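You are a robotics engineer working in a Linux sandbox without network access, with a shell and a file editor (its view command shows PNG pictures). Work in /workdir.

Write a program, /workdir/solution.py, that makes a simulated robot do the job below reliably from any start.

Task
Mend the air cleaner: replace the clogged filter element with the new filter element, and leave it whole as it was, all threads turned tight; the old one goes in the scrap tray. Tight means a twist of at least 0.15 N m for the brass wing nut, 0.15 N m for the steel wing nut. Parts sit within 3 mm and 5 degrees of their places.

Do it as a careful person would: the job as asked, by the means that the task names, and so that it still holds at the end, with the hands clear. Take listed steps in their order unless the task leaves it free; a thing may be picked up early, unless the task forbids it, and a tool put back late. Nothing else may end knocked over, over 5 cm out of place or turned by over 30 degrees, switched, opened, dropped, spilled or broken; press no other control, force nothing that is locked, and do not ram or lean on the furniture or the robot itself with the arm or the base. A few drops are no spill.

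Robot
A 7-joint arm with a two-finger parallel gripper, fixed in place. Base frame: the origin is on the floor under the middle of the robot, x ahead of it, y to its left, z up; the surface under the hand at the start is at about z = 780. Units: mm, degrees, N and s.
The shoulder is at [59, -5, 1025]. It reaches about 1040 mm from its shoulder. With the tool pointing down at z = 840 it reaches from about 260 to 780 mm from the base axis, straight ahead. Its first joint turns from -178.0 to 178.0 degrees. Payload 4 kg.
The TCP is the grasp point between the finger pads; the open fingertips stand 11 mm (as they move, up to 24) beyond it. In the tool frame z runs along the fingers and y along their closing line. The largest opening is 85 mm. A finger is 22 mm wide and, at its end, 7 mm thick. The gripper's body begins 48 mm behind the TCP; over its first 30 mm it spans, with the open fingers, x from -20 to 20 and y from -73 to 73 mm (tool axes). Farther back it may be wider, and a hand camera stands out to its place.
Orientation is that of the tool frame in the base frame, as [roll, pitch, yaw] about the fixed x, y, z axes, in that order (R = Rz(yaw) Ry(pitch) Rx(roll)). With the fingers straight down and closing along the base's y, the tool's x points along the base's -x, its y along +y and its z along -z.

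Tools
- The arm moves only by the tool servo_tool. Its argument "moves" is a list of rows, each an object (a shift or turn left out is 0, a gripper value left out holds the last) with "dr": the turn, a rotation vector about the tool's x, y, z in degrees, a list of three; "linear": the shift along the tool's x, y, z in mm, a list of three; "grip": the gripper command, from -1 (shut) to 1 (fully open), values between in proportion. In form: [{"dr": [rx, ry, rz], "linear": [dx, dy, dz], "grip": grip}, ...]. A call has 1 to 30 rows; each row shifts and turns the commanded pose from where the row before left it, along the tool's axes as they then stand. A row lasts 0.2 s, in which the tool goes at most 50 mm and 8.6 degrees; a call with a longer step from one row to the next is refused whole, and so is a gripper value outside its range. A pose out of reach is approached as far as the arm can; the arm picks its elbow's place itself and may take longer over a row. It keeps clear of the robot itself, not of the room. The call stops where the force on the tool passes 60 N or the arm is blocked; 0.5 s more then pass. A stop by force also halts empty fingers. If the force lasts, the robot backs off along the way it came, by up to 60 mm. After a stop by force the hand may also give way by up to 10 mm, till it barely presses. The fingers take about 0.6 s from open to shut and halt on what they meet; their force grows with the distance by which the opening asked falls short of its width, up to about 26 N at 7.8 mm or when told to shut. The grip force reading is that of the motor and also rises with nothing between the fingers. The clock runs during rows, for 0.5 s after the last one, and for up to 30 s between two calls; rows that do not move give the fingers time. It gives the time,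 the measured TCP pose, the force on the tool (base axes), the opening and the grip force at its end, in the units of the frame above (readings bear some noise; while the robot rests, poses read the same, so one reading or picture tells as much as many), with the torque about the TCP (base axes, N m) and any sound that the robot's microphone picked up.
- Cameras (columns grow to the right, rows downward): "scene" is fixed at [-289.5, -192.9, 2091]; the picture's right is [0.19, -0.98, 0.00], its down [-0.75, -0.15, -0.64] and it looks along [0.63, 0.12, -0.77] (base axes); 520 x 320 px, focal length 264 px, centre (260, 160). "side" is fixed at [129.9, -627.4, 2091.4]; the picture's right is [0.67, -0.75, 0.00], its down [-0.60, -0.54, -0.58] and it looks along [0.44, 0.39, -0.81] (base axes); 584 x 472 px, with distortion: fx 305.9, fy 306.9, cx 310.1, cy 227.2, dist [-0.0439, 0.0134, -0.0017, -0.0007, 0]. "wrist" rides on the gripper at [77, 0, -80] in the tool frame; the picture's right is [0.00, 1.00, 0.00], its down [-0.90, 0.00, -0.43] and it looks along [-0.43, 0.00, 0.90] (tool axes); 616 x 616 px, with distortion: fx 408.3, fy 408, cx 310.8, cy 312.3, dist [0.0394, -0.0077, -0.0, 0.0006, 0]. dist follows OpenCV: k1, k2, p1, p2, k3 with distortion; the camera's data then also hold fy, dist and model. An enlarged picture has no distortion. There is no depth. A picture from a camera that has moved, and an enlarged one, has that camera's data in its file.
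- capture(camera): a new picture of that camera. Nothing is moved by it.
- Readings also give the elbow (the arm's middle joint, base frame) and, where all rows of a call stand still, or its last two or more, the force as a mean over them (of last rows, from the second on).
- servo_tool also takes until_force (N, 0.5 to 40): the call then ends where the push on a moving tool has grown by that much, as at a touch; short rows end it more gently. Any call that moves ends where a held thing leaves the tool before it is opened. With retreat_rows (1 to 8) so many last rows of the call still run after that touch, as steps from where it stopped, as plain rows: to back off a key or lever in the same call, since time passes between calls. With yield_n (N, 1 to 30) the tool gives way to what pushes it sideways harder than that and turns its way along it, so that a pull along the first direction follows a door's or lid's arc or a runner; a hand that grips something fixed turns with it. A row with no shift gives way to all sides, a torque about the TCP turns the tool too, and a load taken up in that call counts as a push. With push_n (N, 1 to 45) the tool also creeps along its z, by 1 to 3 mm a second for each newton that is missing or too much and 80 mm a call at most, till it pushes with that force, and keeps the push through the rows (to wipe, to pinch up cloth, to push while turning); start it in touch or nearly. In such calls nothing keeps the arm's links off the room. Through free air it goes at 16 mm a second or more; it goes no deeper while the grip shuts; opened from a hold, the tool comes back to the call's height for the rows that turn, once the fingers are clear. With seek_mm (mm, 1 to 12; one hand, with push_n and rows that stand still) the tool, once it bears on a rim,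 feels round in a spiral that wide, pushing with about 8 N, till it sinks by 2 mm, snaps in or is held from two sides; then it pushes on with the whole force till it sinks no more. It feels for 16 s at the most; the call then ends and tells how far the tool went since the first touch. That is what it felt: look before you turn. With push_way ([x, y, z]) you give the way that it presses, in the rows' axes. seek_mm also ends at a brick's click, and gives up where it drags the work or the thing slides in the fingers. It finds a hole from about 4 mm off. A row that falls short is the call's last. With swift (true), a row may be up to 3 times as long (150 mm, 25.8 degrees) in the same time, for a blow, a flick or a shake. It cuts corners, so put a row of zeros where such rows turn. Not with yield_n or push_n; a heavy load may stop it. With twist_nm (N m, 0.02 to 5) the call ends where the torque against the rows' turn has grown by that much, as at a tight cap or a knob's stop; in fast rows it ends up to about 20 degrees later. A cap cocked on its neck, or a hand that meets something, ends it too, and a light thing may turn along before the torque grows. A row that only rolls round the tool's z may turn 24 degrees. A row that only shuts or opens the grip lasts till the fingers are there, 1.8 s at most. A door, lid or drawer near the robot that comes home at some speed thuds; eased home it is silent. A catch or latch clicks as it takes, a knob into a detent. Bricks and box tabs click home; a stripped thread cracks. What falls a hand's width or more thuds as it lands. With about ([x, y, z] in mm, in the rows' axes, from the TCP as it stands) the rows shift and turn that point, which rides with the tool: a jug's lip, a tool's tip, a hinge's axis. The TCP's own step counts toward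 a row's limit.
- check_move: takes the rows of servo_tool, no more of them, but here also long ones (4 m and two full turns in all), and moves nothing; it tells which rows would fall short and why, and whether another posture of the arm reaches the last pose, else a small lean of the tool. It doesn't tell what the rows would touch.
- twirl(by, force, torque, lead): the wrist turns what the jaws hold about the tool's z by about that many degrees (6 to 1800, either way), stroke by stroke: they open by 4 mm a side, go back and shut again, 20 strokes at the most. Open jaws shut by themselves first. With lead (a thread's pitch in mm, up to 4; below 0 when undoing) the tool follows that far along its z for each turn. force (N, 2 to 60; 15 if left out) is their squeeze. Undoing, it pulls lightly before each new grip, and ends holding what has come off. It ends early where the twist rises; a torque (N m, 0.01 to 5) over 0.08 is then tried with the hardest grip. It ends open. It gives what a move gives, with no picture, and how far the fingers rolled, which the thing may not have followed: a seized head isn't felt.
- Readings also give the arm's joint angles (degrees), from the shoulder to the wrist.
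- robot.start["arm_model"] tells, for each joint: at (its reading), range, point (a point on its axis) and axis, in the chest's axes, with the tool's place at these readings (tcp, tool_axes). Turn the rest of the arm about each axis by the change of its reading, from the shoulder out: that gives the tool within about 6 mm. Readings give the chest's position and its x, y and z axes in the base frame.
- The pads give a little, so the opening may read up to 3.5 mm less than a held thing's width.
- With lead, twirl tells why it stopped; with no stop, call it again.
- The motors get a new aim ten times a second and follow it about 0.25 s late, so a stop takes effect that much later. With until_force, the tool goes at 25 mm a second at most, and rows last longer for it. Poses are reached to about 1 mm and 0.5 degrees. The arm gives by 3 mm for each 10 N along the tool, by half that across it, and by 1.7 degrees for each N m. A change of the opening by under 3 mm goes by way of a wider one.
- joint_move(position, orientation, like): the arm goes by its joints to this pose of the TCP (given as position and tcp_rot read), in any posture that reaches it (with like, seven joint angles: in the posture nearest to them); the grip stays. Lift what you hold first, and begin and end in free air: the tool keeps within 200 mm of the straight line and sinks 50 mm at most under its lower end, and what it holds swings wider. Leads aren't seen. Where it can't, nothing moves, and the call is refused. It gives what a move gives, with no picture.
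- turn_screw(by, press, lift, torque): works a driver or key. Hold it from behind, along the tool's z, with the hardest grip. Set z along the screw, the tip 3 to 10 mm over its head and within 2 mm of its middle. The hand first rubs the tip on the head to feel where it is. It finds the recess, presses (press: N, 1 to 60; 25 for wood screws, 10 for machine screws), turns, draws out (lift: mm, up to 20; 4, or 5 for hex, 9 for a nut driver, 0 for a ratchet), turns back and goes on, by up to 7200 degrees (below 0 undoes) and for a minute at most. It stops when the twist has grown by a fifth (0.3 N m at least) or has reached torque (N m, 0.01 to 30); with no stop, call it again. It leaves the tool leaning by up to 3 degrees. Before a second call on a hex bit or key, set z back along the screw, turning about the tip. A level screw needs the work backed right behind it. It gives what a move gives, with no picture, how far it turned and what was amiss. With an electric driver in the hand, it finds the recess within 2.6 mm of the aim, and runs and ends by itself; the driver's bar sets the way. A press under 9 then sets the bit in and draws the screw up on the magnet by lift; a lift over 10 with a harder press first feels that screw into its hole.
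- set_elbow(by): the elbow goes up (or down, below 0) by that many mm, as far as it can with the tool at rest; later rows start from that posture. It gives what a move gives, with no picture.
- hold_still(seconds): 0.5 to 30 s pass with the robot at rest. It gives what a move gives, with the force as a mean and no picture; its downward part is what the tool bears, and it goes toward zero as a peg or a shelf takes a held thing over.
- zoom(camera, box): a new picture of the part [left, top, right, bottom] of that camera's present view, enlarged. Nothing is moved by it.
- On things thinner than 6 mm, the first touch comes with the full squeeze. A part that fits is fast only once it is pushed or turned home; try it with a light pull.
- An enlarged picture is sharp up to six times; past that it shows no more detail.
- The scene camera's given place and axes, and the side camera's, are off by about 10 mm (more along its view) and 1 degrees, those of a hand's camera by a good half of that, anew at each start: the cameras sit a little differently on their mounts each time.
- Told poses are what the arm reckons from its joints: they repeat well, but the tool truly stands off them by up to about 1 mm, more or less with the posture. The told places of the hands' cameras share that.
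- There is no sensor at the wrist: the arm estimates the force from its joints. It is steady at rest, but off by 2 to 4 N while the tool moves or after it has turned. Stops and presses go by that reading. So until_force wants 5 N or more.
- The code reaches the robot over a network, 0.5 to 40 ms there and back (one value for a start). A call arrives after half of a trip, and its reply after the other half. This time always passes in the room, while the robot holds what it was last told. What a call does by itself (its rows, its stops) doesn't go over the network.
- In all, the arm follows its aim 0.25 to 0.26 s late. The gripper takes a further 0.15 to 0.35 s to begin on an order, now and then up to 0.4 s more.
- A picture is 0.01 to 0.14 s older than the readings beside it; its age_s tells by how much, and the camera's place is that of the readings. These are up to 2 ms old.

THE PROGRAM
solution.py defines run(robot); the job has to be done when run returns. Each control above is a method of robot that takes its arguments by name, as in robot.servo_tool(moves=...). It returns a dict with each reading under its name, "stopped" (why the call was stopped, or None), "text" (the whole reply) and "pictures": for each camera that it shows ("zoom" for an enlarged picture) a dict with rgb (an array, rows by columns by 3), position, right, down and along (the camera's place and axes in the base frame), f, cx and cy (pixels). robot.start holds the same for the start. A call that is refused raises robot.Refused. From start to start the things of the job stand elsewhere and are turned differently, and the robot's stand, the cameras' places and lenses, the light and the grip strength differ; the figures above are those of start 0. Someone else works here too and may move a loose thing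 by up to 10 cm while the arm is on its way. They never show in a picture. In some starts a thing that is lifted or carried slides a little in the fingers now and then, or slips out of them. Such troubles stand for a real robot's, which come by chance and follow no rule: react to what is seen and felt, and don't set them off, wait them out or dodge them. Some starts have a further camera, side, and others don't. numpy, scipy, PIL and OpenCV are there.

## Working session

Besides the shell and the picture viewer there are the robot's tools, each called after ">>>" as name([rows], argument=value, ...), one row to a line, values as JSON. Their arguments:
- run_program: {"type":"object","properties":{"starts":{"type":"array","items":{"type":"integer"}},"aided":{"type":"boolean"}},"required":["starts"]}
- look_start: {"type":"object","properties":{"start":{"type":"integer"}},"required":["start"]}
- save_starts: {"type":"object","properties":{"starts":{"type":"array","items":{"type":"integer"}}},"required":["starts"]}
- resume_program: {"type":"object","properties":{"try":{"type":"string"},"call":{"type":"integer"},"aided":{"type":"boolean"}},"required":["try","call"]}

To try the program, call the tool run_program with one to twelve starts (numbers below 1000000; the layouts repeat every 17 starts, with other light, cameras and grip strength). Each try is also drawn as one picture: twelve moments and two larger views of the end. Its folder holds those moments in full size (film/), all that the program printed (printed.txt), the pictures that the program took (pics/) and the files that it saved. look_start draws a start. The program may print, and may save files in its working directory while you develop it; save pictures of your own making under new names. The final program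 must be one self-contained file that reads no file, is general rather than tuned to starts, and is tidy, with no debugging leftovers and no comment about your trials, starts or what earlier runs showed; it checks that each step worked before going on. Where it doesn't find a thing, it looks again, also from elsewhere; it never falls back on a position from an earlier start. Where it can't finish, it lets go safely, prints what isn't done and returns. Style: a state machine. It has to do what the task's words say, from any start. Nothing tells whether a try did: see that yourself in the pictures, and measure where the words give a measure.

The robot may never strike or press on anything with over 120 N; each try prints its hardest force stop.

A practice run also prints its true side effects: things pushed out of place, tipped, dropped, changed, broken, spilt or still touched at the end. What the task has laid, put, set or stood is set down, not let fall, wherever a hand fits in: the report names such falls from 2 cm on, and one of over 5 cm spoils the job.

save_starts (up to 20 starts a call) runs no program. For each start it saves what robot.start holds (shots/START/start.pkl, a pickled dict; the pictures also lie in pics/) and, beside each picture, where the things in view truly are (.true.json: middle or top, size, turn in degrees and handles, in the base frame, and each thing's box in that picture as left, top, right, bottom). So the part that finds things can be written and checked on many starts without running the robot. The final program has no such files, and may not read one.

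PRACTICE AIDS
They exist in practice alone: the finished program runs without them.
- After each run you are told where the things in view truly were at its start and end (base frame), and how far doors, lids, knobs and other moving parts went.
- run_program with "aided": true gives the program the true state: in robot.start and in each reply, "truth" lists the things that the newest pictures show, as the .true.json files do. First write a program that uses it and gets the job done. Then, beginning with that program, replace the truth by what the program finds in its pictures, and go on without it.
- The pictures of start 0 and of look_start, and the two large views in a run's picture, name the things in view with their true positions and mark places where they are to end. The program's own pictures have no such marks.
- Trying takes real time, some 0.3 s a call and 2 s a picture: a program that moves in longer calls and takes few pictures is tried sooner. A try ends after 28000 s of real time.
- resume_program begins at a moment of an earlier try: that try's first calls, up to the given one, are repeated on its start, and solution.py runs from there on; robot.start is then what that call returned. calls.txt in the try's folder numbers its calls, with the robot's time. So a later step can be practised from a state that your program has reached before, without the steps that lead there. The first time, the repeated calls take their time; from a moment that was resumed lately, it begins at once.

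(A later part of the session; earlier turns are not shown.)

```bash
cd /workdir && ls && cat mk.sh res.sh lg.sh && cat src/1_head.py src/2_vision.py
```

```text
__pycache__
e1.py
final.py
lg.sh
lib.py
m.py
mk.sh
mont.py
off.py
park.py
pics
res.sh
runs
shots
solution.py
src
src_v1
start0
t1.py
t2.py
t3.py
t4.py
t5.py
t6.py
t7.py
t8.py
t9.py
v
vis.py
vv.py
cd /workdir
cat src/1_head.py src/2_vision.py src/3_arm.py src/4_job.py > final.py
if [ "$1" = final ]; then cp final.py solution.py; else cat final.py src/9_dev.py > solution.py; fi
python -m py_compile solution.py && wc -l final.py
# usage: res.sh run call STATE [extra.py]
cd /workdir; sh mk.sh
python - "$1" "$2" "$3" <<'P'
import sys,base64
r,c,s=sys.argv[1:4]
open('solution.py','a').write(f"\n_RESUME={base64.b64encode(open(f'runs/{r}/st_{c}_{s}.z','rb').read())!r}\n_RESUME_CALL={c}\n")
P
[ -n "$4" ] && cat "$4" >> solution.py; python -m py_compile solution.py
# usage: lg.sh run from to
sed -n "$2,$3p" runs/$1/log.txt | sed 's/servo //; s/dr\[-\?0.0, -\?0.0, -\?0.0\]//; s/lin\[0, 0, 0\] dr\[0, 0, 0\]//; s/, /,/g; s/STOP\[stopped in row/STOP[/; s/; the commanded pose.*//; s/the force on the tool changed by as much as was asked/force/; s/  */ /g; s/.until_force.: /uf/; s/J3,7 //' | cut -c1-${4:-200}
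"""Mends the air cleaner: strips it, swaps the filter element and builds it up again.

Units are mm, degrees, N and N m. The place of a thing is the middle of its foot.
"""
from collections import Counter
from contextlib import suppress
from dataclasses import dataclass, replace
from enum import Enum, auto

import cv2
import numpy as np
from scipy import ndimage
from scipy.optimize import least_squares
from scipy.spatial.transform import Rotation


# ---------------------------------------------------------------- the parts

@dataclass(frozen=True)
class Part:
    name: str
    rings: tuple        # radii of the outer and inner edge of its top face
    face: float         # height of that face over its foot
    tint: tuple         # colour of that face: log(red / green), log(blue / green)
    radius: float = 0   # overall radius
    height: float = 0   # overall height
    seat: float = 0     # height of its foot over the bench when it is fitted
    hold: float = 0     # height of the TCP over its foot when it is gripped
    pitch: float = 0    # thread pitch of a nut
    thread: float = 0   # how far a nut rises until it is off its thread

    @property
    def width(self):
        return 2 * self.rings[0]

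    @property
    def thread_angle(self):
        return 360 * self.thread / self.pitch


STEEL_NUT = Part("steel wing nut", (8.92, 3.78), 10, (0, 0), 20, 20, 152, 25.5, 1.0, 6.5)
COVER = Part("red cover", (22.9, 4.15), 94, (1.1, 0.1), 43, 94, 58, 102.5)
BRASS_NUT = Part("brass wing nut", (8.92, 4.5), 11.3, (0.24, -1.0), 17, 20, 122, 25.5, 1.25, 8.5)
PLATE = Part("retaining plate", (28.4, 4.73), 9, (0, 0), 29, 9, 113, 20.5)
SLEEVE = Part("foam sleeve", (29.05, 24.55), 52, (-0.05, -0.03), 29, 52, 58, 59)
OLD_ELEMENT = Part("clogged filter element", (22.9, 4.73), 55, (0.26, -0.42), 23, 55, 58, 61)
NEW_ELEMENT = Part("new filter element", (22.9, 4.73), 55, (0.04, -0.6), 23, 55, 58, 61)
DISH = Part("dish of the housing", (47.8, 44.3), 66, (0, 0), 48)
STUD = Part("stud", (3.0, 2.02), 163, (0, 0), 3)

BENCH_GUESS = 780       # the bench's height before it has been felt
CARRY_HEIGHT = 180      # what is carried stays this far over the bench
HOUSING = ((96, 28), (60, 66), (3, 163))    # radius and height of its base, its dish and its stud
TRAY_SIDE, TRAY_HEIGHT, TRAY_FLOOR = 115, 30, 4
TIP_LENGTH = 23.9       # nearly shut fingertips stand this far beyond the TCP
UP = np.array([0.0, 0.0, 1.0])


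def wrap(angle, period=360):
    return (angle + period / 2) % period - period / 2


def unit(heading):
    return np.array([np.cos(np.radians(heading)), np.sin(np.radians(heading)), 0.0])


def at_height(point, z):
    return np.array([point[0], point[1], z], float)


def apart(a, b):
    return float(np.hypot(a[0] - b[0], a[1] - b[1]))


def turned(rotation_vector):
    return Rotation.from_rotvec(rotation_vector, degrees=True).as_matrix()


def attitude(heading, lean=0.0):
    """Tool axes with the fingers down, the tool's x along heading, leaning that way by lean."""
    return turned(heading * UP) @ np.diag([1.0, -1.0, -1.0]) @ turned([0, lean, 0])


def square_to(normal):
    """Two unit vectors at right angles to normal; the base's x and y where it points up."""
    first = np.cross([0, 1, 0] if abs(normal[1]) < 0.9 else [0, 0, 1], normal)
    first = first / np.linalg.norm(first)
    return first, np.cross(normal, first)


# ---------------------------------------------------------------- seeing

class View:
    """A picture with its camera. mount corrects the camera's place and axes, in its own frame."""

    def __init__(self, picture, mount=np.zeros(6), white=np.ones(3)):
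        self.picture = picture
        self.rgb = (picture["rgb"] / white).astype(np.float32)
        axes = np.array([picture["right"], picture["down"], picture["along"]], float).T
        self.origin = np.array(picture["position"], float) + axes @ mount[:3]
        self.axes = axes @ turned(mount[3:])
        self.focal = np.array([picture["f"], picture.get("fy", picture["f"])], float)
        self.middle = np.array([picture["cx"], picture["cy"]], float)
        self.distortion = np.array(picture.get("dist", np.zeros(5)), float)

    def project(self, points):
        local = (np.asarray(points, float) - self.origin) @ self.axes
        depth = np.maximum(local[..., 2], 1e-3)
        x, y = local[..., 0] / depth, local[..., 1] / depth
        k1, k2, p1, p2, k3 = self.distortion
        r2 = np.minimum(x * x + y * y, 2.5)
        gain = 1 + r2 * (k1 + r2 * (k2 + r2 * k3))
        bent = [x * gain + 2 * p1 * x * y + p2 * (r2 + 2 * x * x),
                y * gain + p1 * (r2 + 2 * y * y) + 2 * p2 * x * y]
        return np.stack(bent, -1) * self.focal + self.middle

    def rays(self, pixels):
        flat = (np.array(pixels, float).reshape(-1, 1, 2) - self.middle) / self.focal
        flat = cv2.undistortPoints(flat, np.eye(3), self.distortion).reshape(-1, 2)
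        return np.c_[flat, np.ones(len(flat))] @ self.axes.T

    def meet(self, rays, point, normal=UP):
        """Where rays from the camera meet the plane through point."""
        return self.origin + rays * ((point - self.origin) @ normal / (rays @ normal))[:, None]

    def pixel_size(self, point):
        return max((point - self.origin) @ self.axes[:, 2], 1.0) / self.focal[0]

    def sample(self, points, image=None):
        """The picture's values at a grid of points, and which of those are in view."""
        image = self.rgb if image is None else image
        u, v = np.moveaxis(self.project(points).astype(np.float32), -1, 0)
        inside = (u > 0) & (u < image.shape[1] - 1) & (v > 0) & (v < image.shape[0] - 1)
        return cv2.remap(image, u, v, cv2.INTER_LINEAR, borderMode=cv2.BORDER_REPLICATE), inside


@dataclass
class Sighting:
    part: Part
    centre: np.ndarray  # middle of the top face
    normal: np.ndarray  # the way that the top face looks
    support: float      # share of the face's edges that the picture shows
    wings: float = 0.0  # heading of a nut's wings

    @property
    def foot(self):
        return self.centre - self.part.face * self.normal

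    @property
    def tilt(self):
        return float(np.degrees(np.arccos(np.clip(self.normal[2], -1, 1))))


def plane_grid(centre, half, step, normal=UP):
    first, second = square_to(normal)
    ticks = np.arange(-int(half / step), int(half / step) + 1) * step
    return centre + ticks[None, :, None] * first + ticks[:, None, None] * second


def tint_of(rgb):
    logs = np.log(np.maximum(rgb, 0) + 4)
    return logs[..., [0, 2]] - logs[..., [1]]


def edge_field(image, inside):
    """Edge directions as doubled angles, so that light-to-dark and dark-to-light count alike."""
    image = cv2.GaussianBlur(image, (0, 0), 1.0)
    gx, gy = cv2.Sobel(image, cv2.CV_32F, 1, 0) / 8, cv2.Sobel(image, cv2.CV_32F, 0, 1) / 8
    xx, yy, xy = (gx * gx).sum(2), (gy * gy).sum(2), (gx * gy).sum(2)
    weight = inside / (xx + yy + 9)
    return (xx - yy) * weight, 2 * xy * weight


def correlate(image, kernel):
    return cv2.filter2D(image, -1, kernel.astype(np.float32), borderType=cv2.BORDER_CONSTANT)


def outline_score(field, weight, direction):
    """How well edges follow an outline, given as a kernel with the direction across it."""
    weight = weight / weight.sum()
    return (correlate(field[0], weight * np.cos(2 * direction))
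            + correlate(field[1], weight * np.sin(2 * direction)))


def spot_face(view, part, centre, half, normal=UP, skip=()):
    """The likeliest place of a part's top face in a plane, within half of centre, and its score.

    What lies in line with one of the points in skip is passed over.
    """
    outer, inner = part.rings
    step = max(0.8 * view.pixel_size(centre), inner / 24, (half + outer) / 400)
    grid = plane_grid(centre, half + outer + 4 * step, step, normal)
    image, inside = view.sample(grid)
    field = edge_field(image, inside)
    reach = int(outer / step) + 2
    y, x = np.mgrid[-reach:reach + 1, -reach:reach + 1]
    radius, direction = np.hypot(x, y), np.arctan2(y, x)
    score = sum(outline_score(field, np.maximum(0, 1 - abs(radius - ring / step)), direction)
                for ring in part.rings) / 2
    band = abs(radius - (outer + inner) / 2 / step) < max(0.3 * (outer - inner) / step, 0.8)
    miss = np.linalg.norm(tint_of(correlate(image, band / band.sum())) - part.tint, axis=-1)
    score = score / (1 + (miss / (0.2 + 0.3 * np.hypot(*part.tint))) ** 4)
    score[np.linalg.norm(grid - centre, axis=-1) > half] = -1
    for point in view.meet(np.reshape(skip, (-1, 3)) - view.origin, centre, normal):
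        score[np.linalg.norm(grid - point, axis=-1) < outer + 3] = -1
    best = np.unravel_index(score.argmax(), score.shape)
    return grid[best], float(score[best])


def ring_edges(view, centre, normal, radius, band, count=120):
    """Points of the sharpest edge within band of a circle."""
    first, second = square_to(normal)
    angles = np.linspace(0, 2 * np.pi, count, endpoint=False)
    outward = np.outer(np.cos(angles), first) + np.outer(np.sin(angles), second)
    offsets = np.linspace(-band, band, 41)
    strips, inside = view.sample(centre + outward[:, None] * (radius + offsets)[None, :, None])
    blur = max(1.5, 0.6 * view.pixel_size(centre) / (band / 20))
    strips = cv2.GaussianBlur(strips, (0, 0), sigmaX=blur, sigmaY=0.5, borderType=cv2.BORDER_REPLICATE)
    slope = np.linalg.norm(np.gradient(strips, axis=1), axis=2)
    peak = slope[:, 2:-2].argmax(1) + 2
    before, top, after = (slope[np.arange(count), peak + shift] for shift in (-1, 0, 1))
    good = inside.all(1) & (top > before) & (top > after) & (top > 0.1 * np.percentile(top, 75))
    found = offsets[peak] + band / 40 * (before - after) / np.minimum(before - 2 * top + after, -1e-6)
    return (centre + outward * (radius + found)[:, None])[good]


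def fit_face(view, part, centre, normal=UP, loose=False):
    """Fits the face's two circles to the picture; loose also frees its height and its tilt."""
    pixel = view.pixel_size(centre)
    narrow = min(max(0.6, 2.5 * pixel), 0.45 * (part.rings[0] - part.rings[1]))
    wide = min(2.5 * narrow, 0.45 * (part.rings[0] - part.rings[1]))
    for band in (wide, wide, narrow) if loose else (wide, narrow):
        edges = [ring_edges(view, centre, normal, ring, band) for ring in part.rings]
        radii = np.repeat(part.rings, [len(points) for points in edges])
        if len(radii) < 30:
            return Sighting(part, centre, normal, 0.0)
        rays = np.concatenate(edges) - view.origin
        frame = np.array([*square_to(normal), normal])

        def pose(change):
            change = np.r_[change, np.zeros(5 - len(change))]
            return centre + change[:3] @ frame, turned(change[3:] @ frame[:2]) @ normal

        def misfit(change):
            middle, facing = pose(change)
            return np.linalg.norm(view.meet(rays, middle, facing) - middle, axis=1) - radii

        fit = least_squares(misfit, np.zeros(5 if loose else 2), loss="cauchy", f_scale=band / 6)
        centre, normal = pose(fit.x)
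    return Sighting(part, centre, normal, float((abs(fit.fun) < narrow / 2).sum() / 240))


def wing_heading(view, part, centre):
    """Heading of the wings of an upright nut: where the colour round its hub stands out most."""
    headings = np.arange(0, 360, 2.0)
    outward = np.array([unit(heading) for heading in headings])
    ridge = np.array([(10.5, 4.5), (11.5, 6.5), (12.5, 8), (13.5, 9), (14.5, 9), (15.5, 8.5), (16, 7.5)])
    colours, _ = view.sample(centre + outward[:, None] * ridge[None, :, :1] + UP * ridge[None, :, 1:])
    tints = tint_of(colours)
    features = tints if any(part.tint) else np.dstack([tints, np.log(colours[..., 1] + 8)])
    contrast = np.linalg.norm(features - np.median(features, axis=0), axis=2)
    contrast = ndimage.gaussian_filter1d(np.minimum(contrast, 0.6).mean(1), 3.5, mode="wrap")
    return float(headings[(contrast[:90] + contrast[90:]).argmax()])


def find_part(view, part, foot, half, rises=(0,), skip=()):
    """An upright part within half of foot, or None. rises are the heights to try for it."""
    tries = [spot_face(view, part, foot + (part.face + rise) * UP, half, skip=skip) for rise in rises]
    centre, score = max(tries, key=lambda found: found[1])
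    if score < 0.3:
        return None
    seen = fit_face(view, part, centre)
    if seen.support < 0.3:
        return None
    if part.pitch:
        seen.wings = wing_heading(view, part, seen.centre)
    return seen


def crossing(origins, points):
    """The point nearest to the lines that run from origins through points."""
    ways = [(point - origin) / np.linalg.norm(point - origin) for origin, point in zip(origins, points)]
    across = [np.eye(3) - np.outer(way, way) for way in ways]
    return np.linalg.lstsq(sum(across), sum(a @ origin for a, origin in zip(across, origins)), rcond=None)[0]


def find_red(view, z):
    """Places at height z of red patches about as large as the cover, the best match first."""
    tint = tint_of(cv2.GaussianBlur(view.rgb, (0, 0), 0.8))
    red = (tint[..., 0] > 0.6) & (tint[..., 1] > -0.16)
    count, _, stats, middles = cv2.connectedComponentsWithStats(red.astype(np.uint8))
    found = []
    for label in range(1, count):
        ray = view.rays(middles[label])
        if ray[0, 2] < -0.2:
            place = view.meet(ray, z * UP)[0]
            size = stats[label, cv2.CC_STAT_AREA] * view.pixel_size(place) ** 2 / (2 * COVER.radius) ** 2
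            if 0.08 < size < 2.5:
                found.append((abs(np.log(size)), place))
    return [place for _, place in sorted(found, key=lambda item: item[0])]


def spot_tray(view, near, half, housing):
    """The likeliest place of the tray's square rim within half of near, off the housing, and its score."""
    step = 2.0
    grid = plane_grid(near + TRAY_HEIGHT * UP, half + 0.75 * TRAY_SIDE, step)
    field = edge_field(*view.sample(grid))
    allowed = ((np.linalg.norm(grid[..., :2] - near[:2], axis=-1) < half)
               & (np.linalg.norm(grid[..., :2] - housing[:2], axis=-1) > TRAY_SIDE))
    reach = int(0.72 * TRAY_SIDE / step)
    y, x = np.mgrid[-reach:reach + 1, -reach:reach + 1] * step
    best = np.zeros(allowed.shape)
    for angle in np.radians(np.arange(0, 90, 3.0)):
        a, b = x * np.cos(angle) + y * np.sin(angle), y * np.cos(angle) - x * np.sin(angle)
        sides = [outline_score(field, np.maximum(0, 1 - abs(across - sign * (TRAY_SIDE / 2 - 1)) / 3.5)
                               * (abs(along) < 0.4 * TRAY_SIDE), direction)
                 for across, along, direction in ((a, b, angle), (b, a, angle + np.pi / 2)) for sign in (1, -1)]
        best = np.maximum(best, allowed * (np.mean(sides, 0) + np.min(sides, 0)) / 2)
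    return at_height(grid[np.unravel_index(best.argmax(), best.shape)], near[2]), float(best.max())


def bare_bench(view):
    """The bench's colour, and a mask of the pixels that show it: wide, even and of one colour."""
    smooth = cv2.GaussianBlur(view.rgb, (0, 0), 2.0)
    logs = np.log(smooth + 8)
    slope = np.hypot(cv2.Sobel(logs, cv2.CV_32F, 1, 0), cv2.Sobel(logs, cv2.CV_32F, 0, 1)).max(2) / 8
    even = (slope < 0.014) & (np.linalg.norm(tint_of(smooth), axis=-1) < 0.35)
    even = ndimage.binary_opening(even, iterations=2)
    labels, _ = ndimage.label(even)
    sizes = np.bincount(labels[even], minlength=1)
    widest = labels == sizes.argmax()
    colour = np.median(smooth[widest], axis=0)
    alike = np.linalg.norm(tint_of(smooth) - tint_of(colour), axis=-1) < 0.1
    return colour, widest & alike


def fit_mount(observations, centre, keep_depth):
    """The camera's mount and the steel nut's place, from the edges of its hub in many pictures.

    Views with an upright tool cannot tell the camera's place along the tool from the nut's
    height, so either that place (keep_depth) or the height is held at its given value.
    """
    bare = [(dict(picture, rgb=np.zeros((1, 1, 3))), pixels) for picture, pixels in observations]
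    tool_axis = -View(bare[0][0]).axes[2]

    def misfit(values):
        mount, middle, radius = values[:6], values[6:9], values[9]
        parts = []
        for picture, pixels in bare:
            view = View(picture, mount)
            parts.append(np.linalg.norm(view.meet(view.rays(pixels), middle) - middle, axis=1) - radius)
        held = mount[:3] @ tool_axis if keep_depth else middle[2] - centre[2]
        return np.concatenate(parts + [mount[:3] / 60, mount[3:] / 6, [held] * 40])

    values = np.r_[np.zeros(6), centre, STEEL_NUT.rings[0]]
    values = least_squares(misfit, values, loss="soft_l1", f_scale=0.5).x
    fit = least_squares(misfit, values, loss="cauchy", f_scale=0.2)
    return fit.x[:6], fit.x[6:9], float(np.median(abs(fit.fun)))
```

```bash
cd /workdir && cat src/3_arm.py src/9_dev.py
```

```text
# ---------------------------------------------------------------- moving

class Setback(Exception):
    """A step did not work out; the job takes stock and tries again."""


class Stuck(Exception):
    """The job cannot go on."""


@dataclass
class Pose:
    position: np.ndarray
    heading: float
    lean: float = 0.0
    roll: float = 0.0

    @property
    def axes(self):
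        return attitude(self.heading, self.lean) @ turned([self.roll, 0, 0])

    def shifted(self, shift):
        return replace(self, position=self.position + shift)

    def raised(self, rise):
        return self.shifted(rise * UP)

    def at(self, z):
        return self.raised(z - self.position[2])


class Arm:
    """Moves the hand and takes its pictures. position and axes are measured; aim is what it was told."""

    def __init__(self, robot):
        self.robot = robot
        start = robot.start
        self.mount = np.zeros(6)
        self.white = np.ones(3)
        self.note(start)
        self.aim = self.measured()
        model = start["arm_model"]
        joints = np.array(model["point"], float)
        shoulder = at_height(joints[0], joints[1][2])
        self.shoulder = np.array(start["chest position"]) + shoulder @ np.array(start["chest axes"])
        self.span = np.linalg.norm(joints[3] - joints[1]) + np.linalg.norm(joints[5] - joints[3]) - 13
        self.hand_length = np.linalg.norm(model["tcp"] - joints[5])
        self.lens = start["pictures"]["wrist"]
        self.camera_place = (self.lens["position"] - self.position) @ self.axes
        self.camera_axes = self.axes.T @ View(self.lens).axes

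    def note(self, reading):
        self.axes = Rotation.from_euler("xyz", reading["tcp_rot"], degrees=True).as_matrix()
        self.position = np.array(reading["position"], float)
        self.gap, self.moment, self.stopped = reading["finger_gap"], reading["moment"], reading["stopped"]

    def measured(self):
        heading, pitch, roll = Rotation.from_matrix(self.axes @ attitude(0)).as_euler("ZYX", degrees=True)
        return Pose(self.position, heading, -pitch, roll)

    # ---- reach

    def bearing(self, point):
        """The direction from the shoulder to a point. The wrist is mid-range at that heading."""
        return float(np.degrees(np.arctan2(point[1] - self.shoulder[1], point[0] - self.shoulder[0])))

    def excess(self, pose):
        """By how much a pose lies too far out; zero or less where the arm reaches it."""
        wrist = pose.position - self.hand_length * pose.axes[:, 2] - self.shoulder
        return float(np.hypot(*wrist[:2]) - np.sqrt(max(self.span ** 2 - wrist[2] ** 2, 0)))

    def within_reach(self, pose):
        return pose.shifted(-max(self.excess(pose), 0) * unit(self.bearing(pose.position)))

    # ---- moves

    def swing_to(self, pose):
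        """Goes to a pose by the joints, into a posture with the elbow up."""
        angles = Rotation.from_matrix(pose.axes).as_euler("xyz", degrees=True)
        self.note(self.robot.joint_move(position=pose.position.tolist(), orientation=angles.tolist(),
                                        like=[self.bearing(pose.position), 20, 0, 80, 0, 60, 0]))
        self.aim = self.measured() if self.stopped else pose

    def move(self, goal, step=35.0, gap=None, pivot=np.zeros(3), **options):
        """Moves straight to goal, after setting the gap if one is given; tells whether it got there.

        The hand turns about pivot (tool frame), the way that keeps the wrist off its stops.
        """
        start = self.aim
        shift = goal.position - start.position + (goal.axes - start.axes) @ pivot
        before, after = self.bearing(start.position), self.bearing(goal.position)
        turn = wrap(after - before) + wrap(goal.heading - after) - wrap(start.heading - before)
        tip, roll, distance = goal.lean - start.lean, goal.roll - start.roll, np.linalg.norm(shift)
        turn_step = 12.0 if not (tip or roll or start.lean or start.roll) and distance < 10 else 7.5
        count = int(np.ceil(max(distance / step, np.linalg.norm([turn, tip, roll]) / turn_step - 0.05, 1)))

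        def part_way(share):
            pose = Pose(start.position + share * shift, start.heading + share * turn,
                        start.lean + share * tip, start.roll + share * roll)
            return pose.shifted((start.axes - pose.axes) @ pivot)

        poses = [part_way(share) for share in np.linspace(0, 1, count + 1)]
        rows = [] if gap is None else [self.grip_row(gap)]
        for here, there in zip(poses, poses[1:]):
            rotation = Rotation.from_matrix(here.axes.T @ there.axes).as_rotvec(degrees=True)
            rows.append({"linear": ((there.position - here.position) @ here.axes).round(4).tolist(),
                         "dr": rotation.round(4).tolist()})
        for first in range(0, len(rows), 30):
            self.note(self.robot.servo_tool(moves=rows[first:first + 30], **options))
            if self.stopped:
                now = self.measured()
                if "on the row's line" not in self.stopped:
                    self.aim = now
                elif distance > abs(turn):
                    self.aim = part_way((now.position - start.position) @ shift / distance ** 2)
                elif turn:
                    self.aim = part_way(0.5 + wrap(now.heading - start.heading - turn / 2) / turn)
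                return False
        self.aim = replace(goal, heading=start.heading + turn)
        return True

    def go(self, goal, **options):
        """A move through free air. What it falls short by refines the reckoning of the aim."""
        if not self.move(goal, **options):
            raise Setback(f"a move was {self.stopped.split(';')[0]}")
        off = self.position - self.aim.position
        if np.linalg.norm(off) > 8:
            self.aim = self.measured()
            raise Setback("the hand did not get to its goal")
        self.aim = self.aim.shifted((0.15 if np.linalg.norm(off) < 2 else 0.8) * off)

    def settle(self, goal):
        """Corrects the hand's place sideways, if it is further off than the joints' friction leaves it."""
        for _ in range(2):
            off = at_height(self.position - goal.position, 0)
            if np.linalg.norm(off) < 0.75:
                return
            self.aim = self.aim.shifted(0.6 * at_height(self.position - self.aim.position, 0))
            self.move(goal)

    def feel(self, z, force=8.0, step=4.0):
        """Moves the hand up or down to z at most; tells whether it met something on the way."""
        return not self.move(self.aim.at(z), step=step, until_force=force)

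    def seek(self):
        """Presses down lightly and feels round until what the hand holds sinks into its place."""
        self.note(self.robot.servo_tool(moves=[{}, {}], push_n=12, seek_mm=3, push_way=(-UP @ self.axes).tolist()))
        self.aim = self.measured()

    @staticmethod
    def grip_row(gap):
        return {"grip": float(np.clip(gap / 42.5 - 1, -1, 1))}

    def set_gap(self, gap):
        self.note(self.robot.servo_tool(moves=[self.grip_row(gap)]))

    # ---- senses

    def twist(self):
        """The torque about the vertical, as a mean of a few readings at rest."""
        readings = []
        for _ in range(4):
            self.note(self.robot.hold_still(seconds=0.5))
            readings.append(self.moment[2])
        return float(np.mean(readings))

    def look(self, centre=None, half=0.0):
        """A view from the hand's camera: whole, or enlarged to show half round centre."""
        box = None if centre is None else self.frame(centre, half)
        if box:
            picture = self.robot.zoom(camera="wrist", box=box)["pictures"]["zoom"]
        else:
            picture = self.robot.capture(camera="wrist")["pictures"]["wrist"]
        self.axes = View(picture).axes @ self.camera_axes.T
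        return self.view_of(picture)

    def view_of(self, picture):
        """The picture as a view from where the hand's own readings put the camera."""
        pose = dict(zip(("right", "down", "along"), (self.axes @ self.camera_axes).T),
                    position=self.position + self.axes @ self.camera_place)
        return View({**picture, **pose}, self.mount, self.white)

    def frame(self, centre, half):
        """The box of the camera's present view that shows half round centre; None if that is most of it."""
        expected = self.view_of(self.lens)
        size = np.array(expected.rgb.shape[1::-1])
        rim = expected.project(centre + half * np.array([unit(angle) for angle in range(0, 360, 30)]))
        reach = max(np.ptp(rim, axis=0).max() / 2 + 4, size.min() / 12)
        if reach > 0.42 * size.min():
            return None
        middle = np.clip((rim.min(0) + rim.max(0)) / 2, reach, size - reach)
        return [int(value) for value in (*(middle - reach), *(middle + reach))]


# ---------------------------------------------------------------- room on the bench

class BenchMap:
    """Where the bench is bare, and how much room the hand has there."""

    CELL = 6.0
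    UNKNOWN_THING = (14, 220)   # overhang and height allowed for
    FRONT_EDGE = (0, 15)
    # The hand as boxes in the tool frame: from x, to x, half width, underside above the TCP.
    HAND = ((-22, 22, 75, 25), (-52, 0, 45, 58), (0, 97, 22, 58), (-52, 70, 52, 105))

    def __init__(self, centre, outward):
        self.z = centre[2]
        self.grid = plane_grid(centre, 560, self.CELL)
        self.front = (self.grid - centre) @ outward < 0
        self.bare = np.zeros(self.grid.shape[:2], bool)
        self.taken = self.bare.copy()
        self.strange = np.zeros((0, 4))

    def near(self, things, margin):
        """The cells within margin of any of the things (rows of x, y, radius, height)."""
        return np.any([np.hypot(self.grid[..., 0] - x, self.grid[..., 1] - y) < radius + margin
                       for x, y, radius, _ in things], axis=0)

    def shown_bare(self, view):
        shown, inside = view.sample(self.grid, bare_bench(view)[1].astype(np.float32))
        return inside & (shown > 0.5), inside

    def add(self, view):
        self.bare |= self.shown_bare(view)[0]

    def finish(self, known):
        """Takes what is neither bare nor one of the known things for something tall, or the bench's edge."""
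        self.bare = ndimage.binary_opening(self.bare, np.ones((4, 4)))
        self.taken |= self.near(known, 30)
        outline = cv2.convexHull(cv2.findNonZero(self.bare.astype(np.uint8)))
        within = ndimage.binary_erosion(cv2.fillConvexPoly(np.zeros(self.bare.shape), outline, 1), iterations=3)
        strange = ndimage.binary_opening(~(self.bare | self.taken), np.ones((2, 2)))
        rims = strange & ndimage.binary_dilation(~strange)
        sizes = np.where((self.front & ~within)[rims][:, None], self.FRONT_EDGE, self.UNKNOWN_THING)
        self.strange = np.c_[self.grid[rims][:, :2], sizes]

    def still_bare(self, view, place, known):
        """Tells whether nothing has come to stand round a place; what has is entered in the map."""
        bare, inside = self.shown_bare(view)
        watched = inside & self.bare & self.near([(*place[:2], 55, 0)], 0) & ~self.near(known, 20)
        filled = ndimage.binary_opening(watched & ~bare, np.ones((3, 3)))
        if filled.any():
            self.bare &= ~filled
            self.taken &= ~filled
            self.finish(known)
        return not filled.any()

    def bare_places(self, radius):
        room = ndimage.distance_transform_edt(ndimage.binary_closing(self.bare)) * self.CELL
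        return self.grid[::2, ::2][room[::2, ::2] > radius]

    def hand_room(self, pose, gap, known):
        """The least sideways distance from the hand to anything that stands high enough to meet it."""
        position, heading, lean = pose.position, pose.heading, pose.lean
        things = np.vstack([self.strange, known])
        offsets = things[:, :2] - position[:2]
        along, across = offsets @ unit(heading)[:2], abs(offsets @ unit(heading + 90)[:2])
        sine, cosine = np.sin(np.radians(lean)), np.cos(np.radians(lean))
        least = np.inf
        for back, front, half, under in ((-13, 13, gap / 2 + 12, -26), (-20, 20, gap / 2 + 32, 8)) + self.HAND:
            tall = self.z + things[:, 3] > position[2] + under * cosine + back * sine - 3
            ends = back * cosine - (under + 40) * sine, front * cosine - under * sine
            outside = np.maximum(np.maximum(ends[0] - along, along - ends[1]), 0)
            room = np.hypot(outside, np.maximum(across - half, 0)) - things[:, 2]
            least = min(least, room[tall].min(initial=np.inf))
        return float(least)




# ---- DEV ONLY
import traceback, time as _time
_LOG = open('log.txt', 'w')
def L(*a):
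    print(*a, file=_LOG, flush=True)
np.set_printoptions(precision=2, suppress=True, linewidth=200)
_KEYS = ('steel', 'cover', 'brass', 'plate', 'sleeve', 'clogged', 'new f', 'housing', 'tray')
class Spy:
    def __init__(s, robot):
        s._r = robot; s.start = robot.start; s.Refused = robot.Refused; s.n = 0; s.pics = 0; s.T = {}
    def __getattr__(s, name):
        def call(**k):
            s.n += 1
            r = getattr(s._r, name)(**k)
            if name in ('zoom', 'capture'):
                s.pics += 1
                L(f'#{s.n} {name} pic{s.pics}', k.get('box', ''))
            else:
                m = k.get('moves', [])
                d = ''
                if m:
                    d = 'n%d lin%s dr%s' % (len(m), np.sum([x.get('linear', [0, 0, 0]) for x in m], 0).round(1).tolist(), np.sum([x.get('dr', [0, 0, 0]) for x in m], 0).round(1).tolist())
                    g = [round((x['grip'] + 1) * 42.5) for x in m if 'grip' in x]
                    d += f' g{g}' if g else ''
                o = {a: b for a, b in k.items() if a != 'moves'}
                extra = [l for l in r['text'].split('\n') if not l.startswith(('time', 'position', 'tcp_rot', 'wrist_force', 'moment', 'finger_', 'joint', 'elbow', 'chest', 'mean force'))]
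                L(f"#{s.n} {name[:5]} t{r['time']:.0f} {d} {o or ''} p{r['position']} r{r['tcp_rot']} F{r['wrist_force']} Mz{r['moment'][2]} gap{r['finger_gap']} J3,7 {r['joint angles'][2]:.0f},{r['joint angles'][6]:.0f}", ('STOP[%s]' % r['stopped']) if r['stopped'] else '', ' | '.join(l for l in extra if not l.startswith('stopped')))
            for t in r.get('truth', []) or []:
                if any(q in t['name'] for q in _KEYS) and 'centre' in t:
                    v = (t['centre'][:2], t['foot_top_z'][0], t['yaw'], t['tilt'])
                    if s.T.get(t['name']) != v:
                        s.T[t['name']] = v; L('      TRUE', t['name'], *v)
            return r
        return call
def _wrap(owner, name, fmt):
    f = owner[name] if isinstance(owner, dict) else getattr(owner, name)
    def g(*a, **k):
        r = f(*a, **k)
        L('   ', name, fmt(r, *a, **k))
        return r
    if isinstance(owner, dict): owner[name] = g
    else: setattr(owner, name, g)
_S = lambda s: s and f'{s.part.name} foot{s.foot} tilt{s.tilt:.1f} sup{s.support:.2f} w{s.wings:.0f}'
_wrap(globals(), 'find_part', lambda r, v, p, *a, **k: _S(r) or p.name + ' NONE')
_wrap(globals(), 'fit_mount', lambda r, *a, **k: r)
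_wrap(globals(), 'spot_tray', lambda r, *a, **k: r)
_H = lambda r, j, *a: f'{r} {j.held.centre} sup{j.held.support:.2f} lean{j.upright_lean():.1f} loose{j.first_look.centre}{j.first_look.normal}'
_wrap(Job, 'note_grip', _H); _wrap(Job, 'check_held', _H)
_wrap(Job, 'parking_place', lambda r, *a: r)
_wrap(Job, 'pinpoint', lambda r, *a: _S(r))
_wrap(Job, 'is_tight', lambda r, j: f'{r} undone{j.undone[j.part]:.0f}')
_wrap(Job, 'comes_free', lambda r, j: f'{r} undone{j.undone[j.part]:.0f}')
_wrap(BenchMap, 'still_bare', lambda r, *a: r)
_wrap(Arm, 'twist', lambda r, *a: round(r, 2))
import pickle as _pk, zlib as _z, base64 as _b64
def _enc(o):
    if isinstance(o, Part): return ('@P', o.name)
    if isinstance(o, Enum): return ('@E', type(o).__name__, o.name)
    if isinstance(o, Counter): return ('@C', [(_enc(k), v) for k, v in o.items()])
    if isinstance(o, dict): return ('@D', [(_enc(k), _enc(v)) for k, v in o.items()])
    if isinstance(o, (list, tuple, set)): return ('@L', type(o).__name__, [_enc(x) for x in o])
    if type(o).__name__ in ('Job', 'Arm', 'BenchMap', 'Pose', 'Sighting'):
        return ('@O', type(o).__name__, {k: _enc(np.zeros(v.shape[:2] + (3,), np.uint8) if 0 else v) for k, v in o.__dict__.items() if k != 'robot'})
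    if isinstance(o, np.ndarray) and o.dtype == np.uint8 and o.ndim == 3: return ('@Z', o.shape)
    return o
def _dec(o):
    if not (isinstance(o, tuple) and o and isinstance(o[0], str) and o[0][:1] == '@'): return o
    k = o[0]
    if k == '@P': return [v for v in globals().values() if isinstance(v, Part) and v.name == o[1]][0]
    if k == '@E': return globals()[o[1]][o[2]]
    if k == '@C': return Counter({_dec(a): b for a, b in o[1]})
    if k == '@D': return {_dec(a): _dec(b) for a, b in o[1]}
    if k == '@L': return {'list': list, 'tuple': tuple, 'set': set}[o[1]](_dec(x) for x in o[2])
    if k == '@Z': return np.zeros(o[1], np.uint8)
    x = object.__new__(globals()[o[1]]); x.__dict__.update({a: _dec(b) for a, b in o[2].items()}); return x
_RESUME = None
_HOOK = None
for _st in State:
    if hasattr(Job, _st.name.lower()):
        def _mk(f, n):
            def g(self):
                if n != 'NEXT_STEP':
                    L('==', n, _time.strftime('%H:%M:%S'), self.steps[0][0].name if self.steps else '', 'call', self.robot.n, 'bench', round(self.bench_z, 1), 'stud', self.stud)
                    if self.bench: open(f'st_{self.robot.n}_{n}.z', 'wb').write(_z.compress(_pk.dumps((n, _enc(self)))))
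                try:
                    r = _HOOK(self, n) if _HOOK else None
                    return r or f(self)
                except Exception as e:
                    L('!!', type(e).__name__, e); raise
            return g
        setattr(Job, _st.name.lower(), _mk(getattr(Job, _st.name.lower()), _st.name))
_print = print
_seen_nd = []
def print(*a, **k):
    if str(a[0]).startswith('Not done'):
        _seen_nd.append(1)
        if len(_seen_nd) > 1: return
    _print(*a, **k)
def run(robot):
    spy = Spy(robot)
    try:
        if _RESUME:
            n, e = _pk.loads(_z.decompress(_b64.b64decode(_RESUME))); job = _dec(e); job.robot = job.arm.robot = spy; spy.n = _RESUME_CALL
            real = Job.find_cleaner
            def first(self):
                Job.find_cleaner = real; return State[n]
            Job.find_cleaner = first
        else: job = Job(spy)
        job.run()
    except Exception:
        L(traceback.format_exc()); print(traceback.format_exc()[-900:])
    print('calls', spy.n, 'pics', spy.pics, 'cpu', round(_time.process_time()))
```

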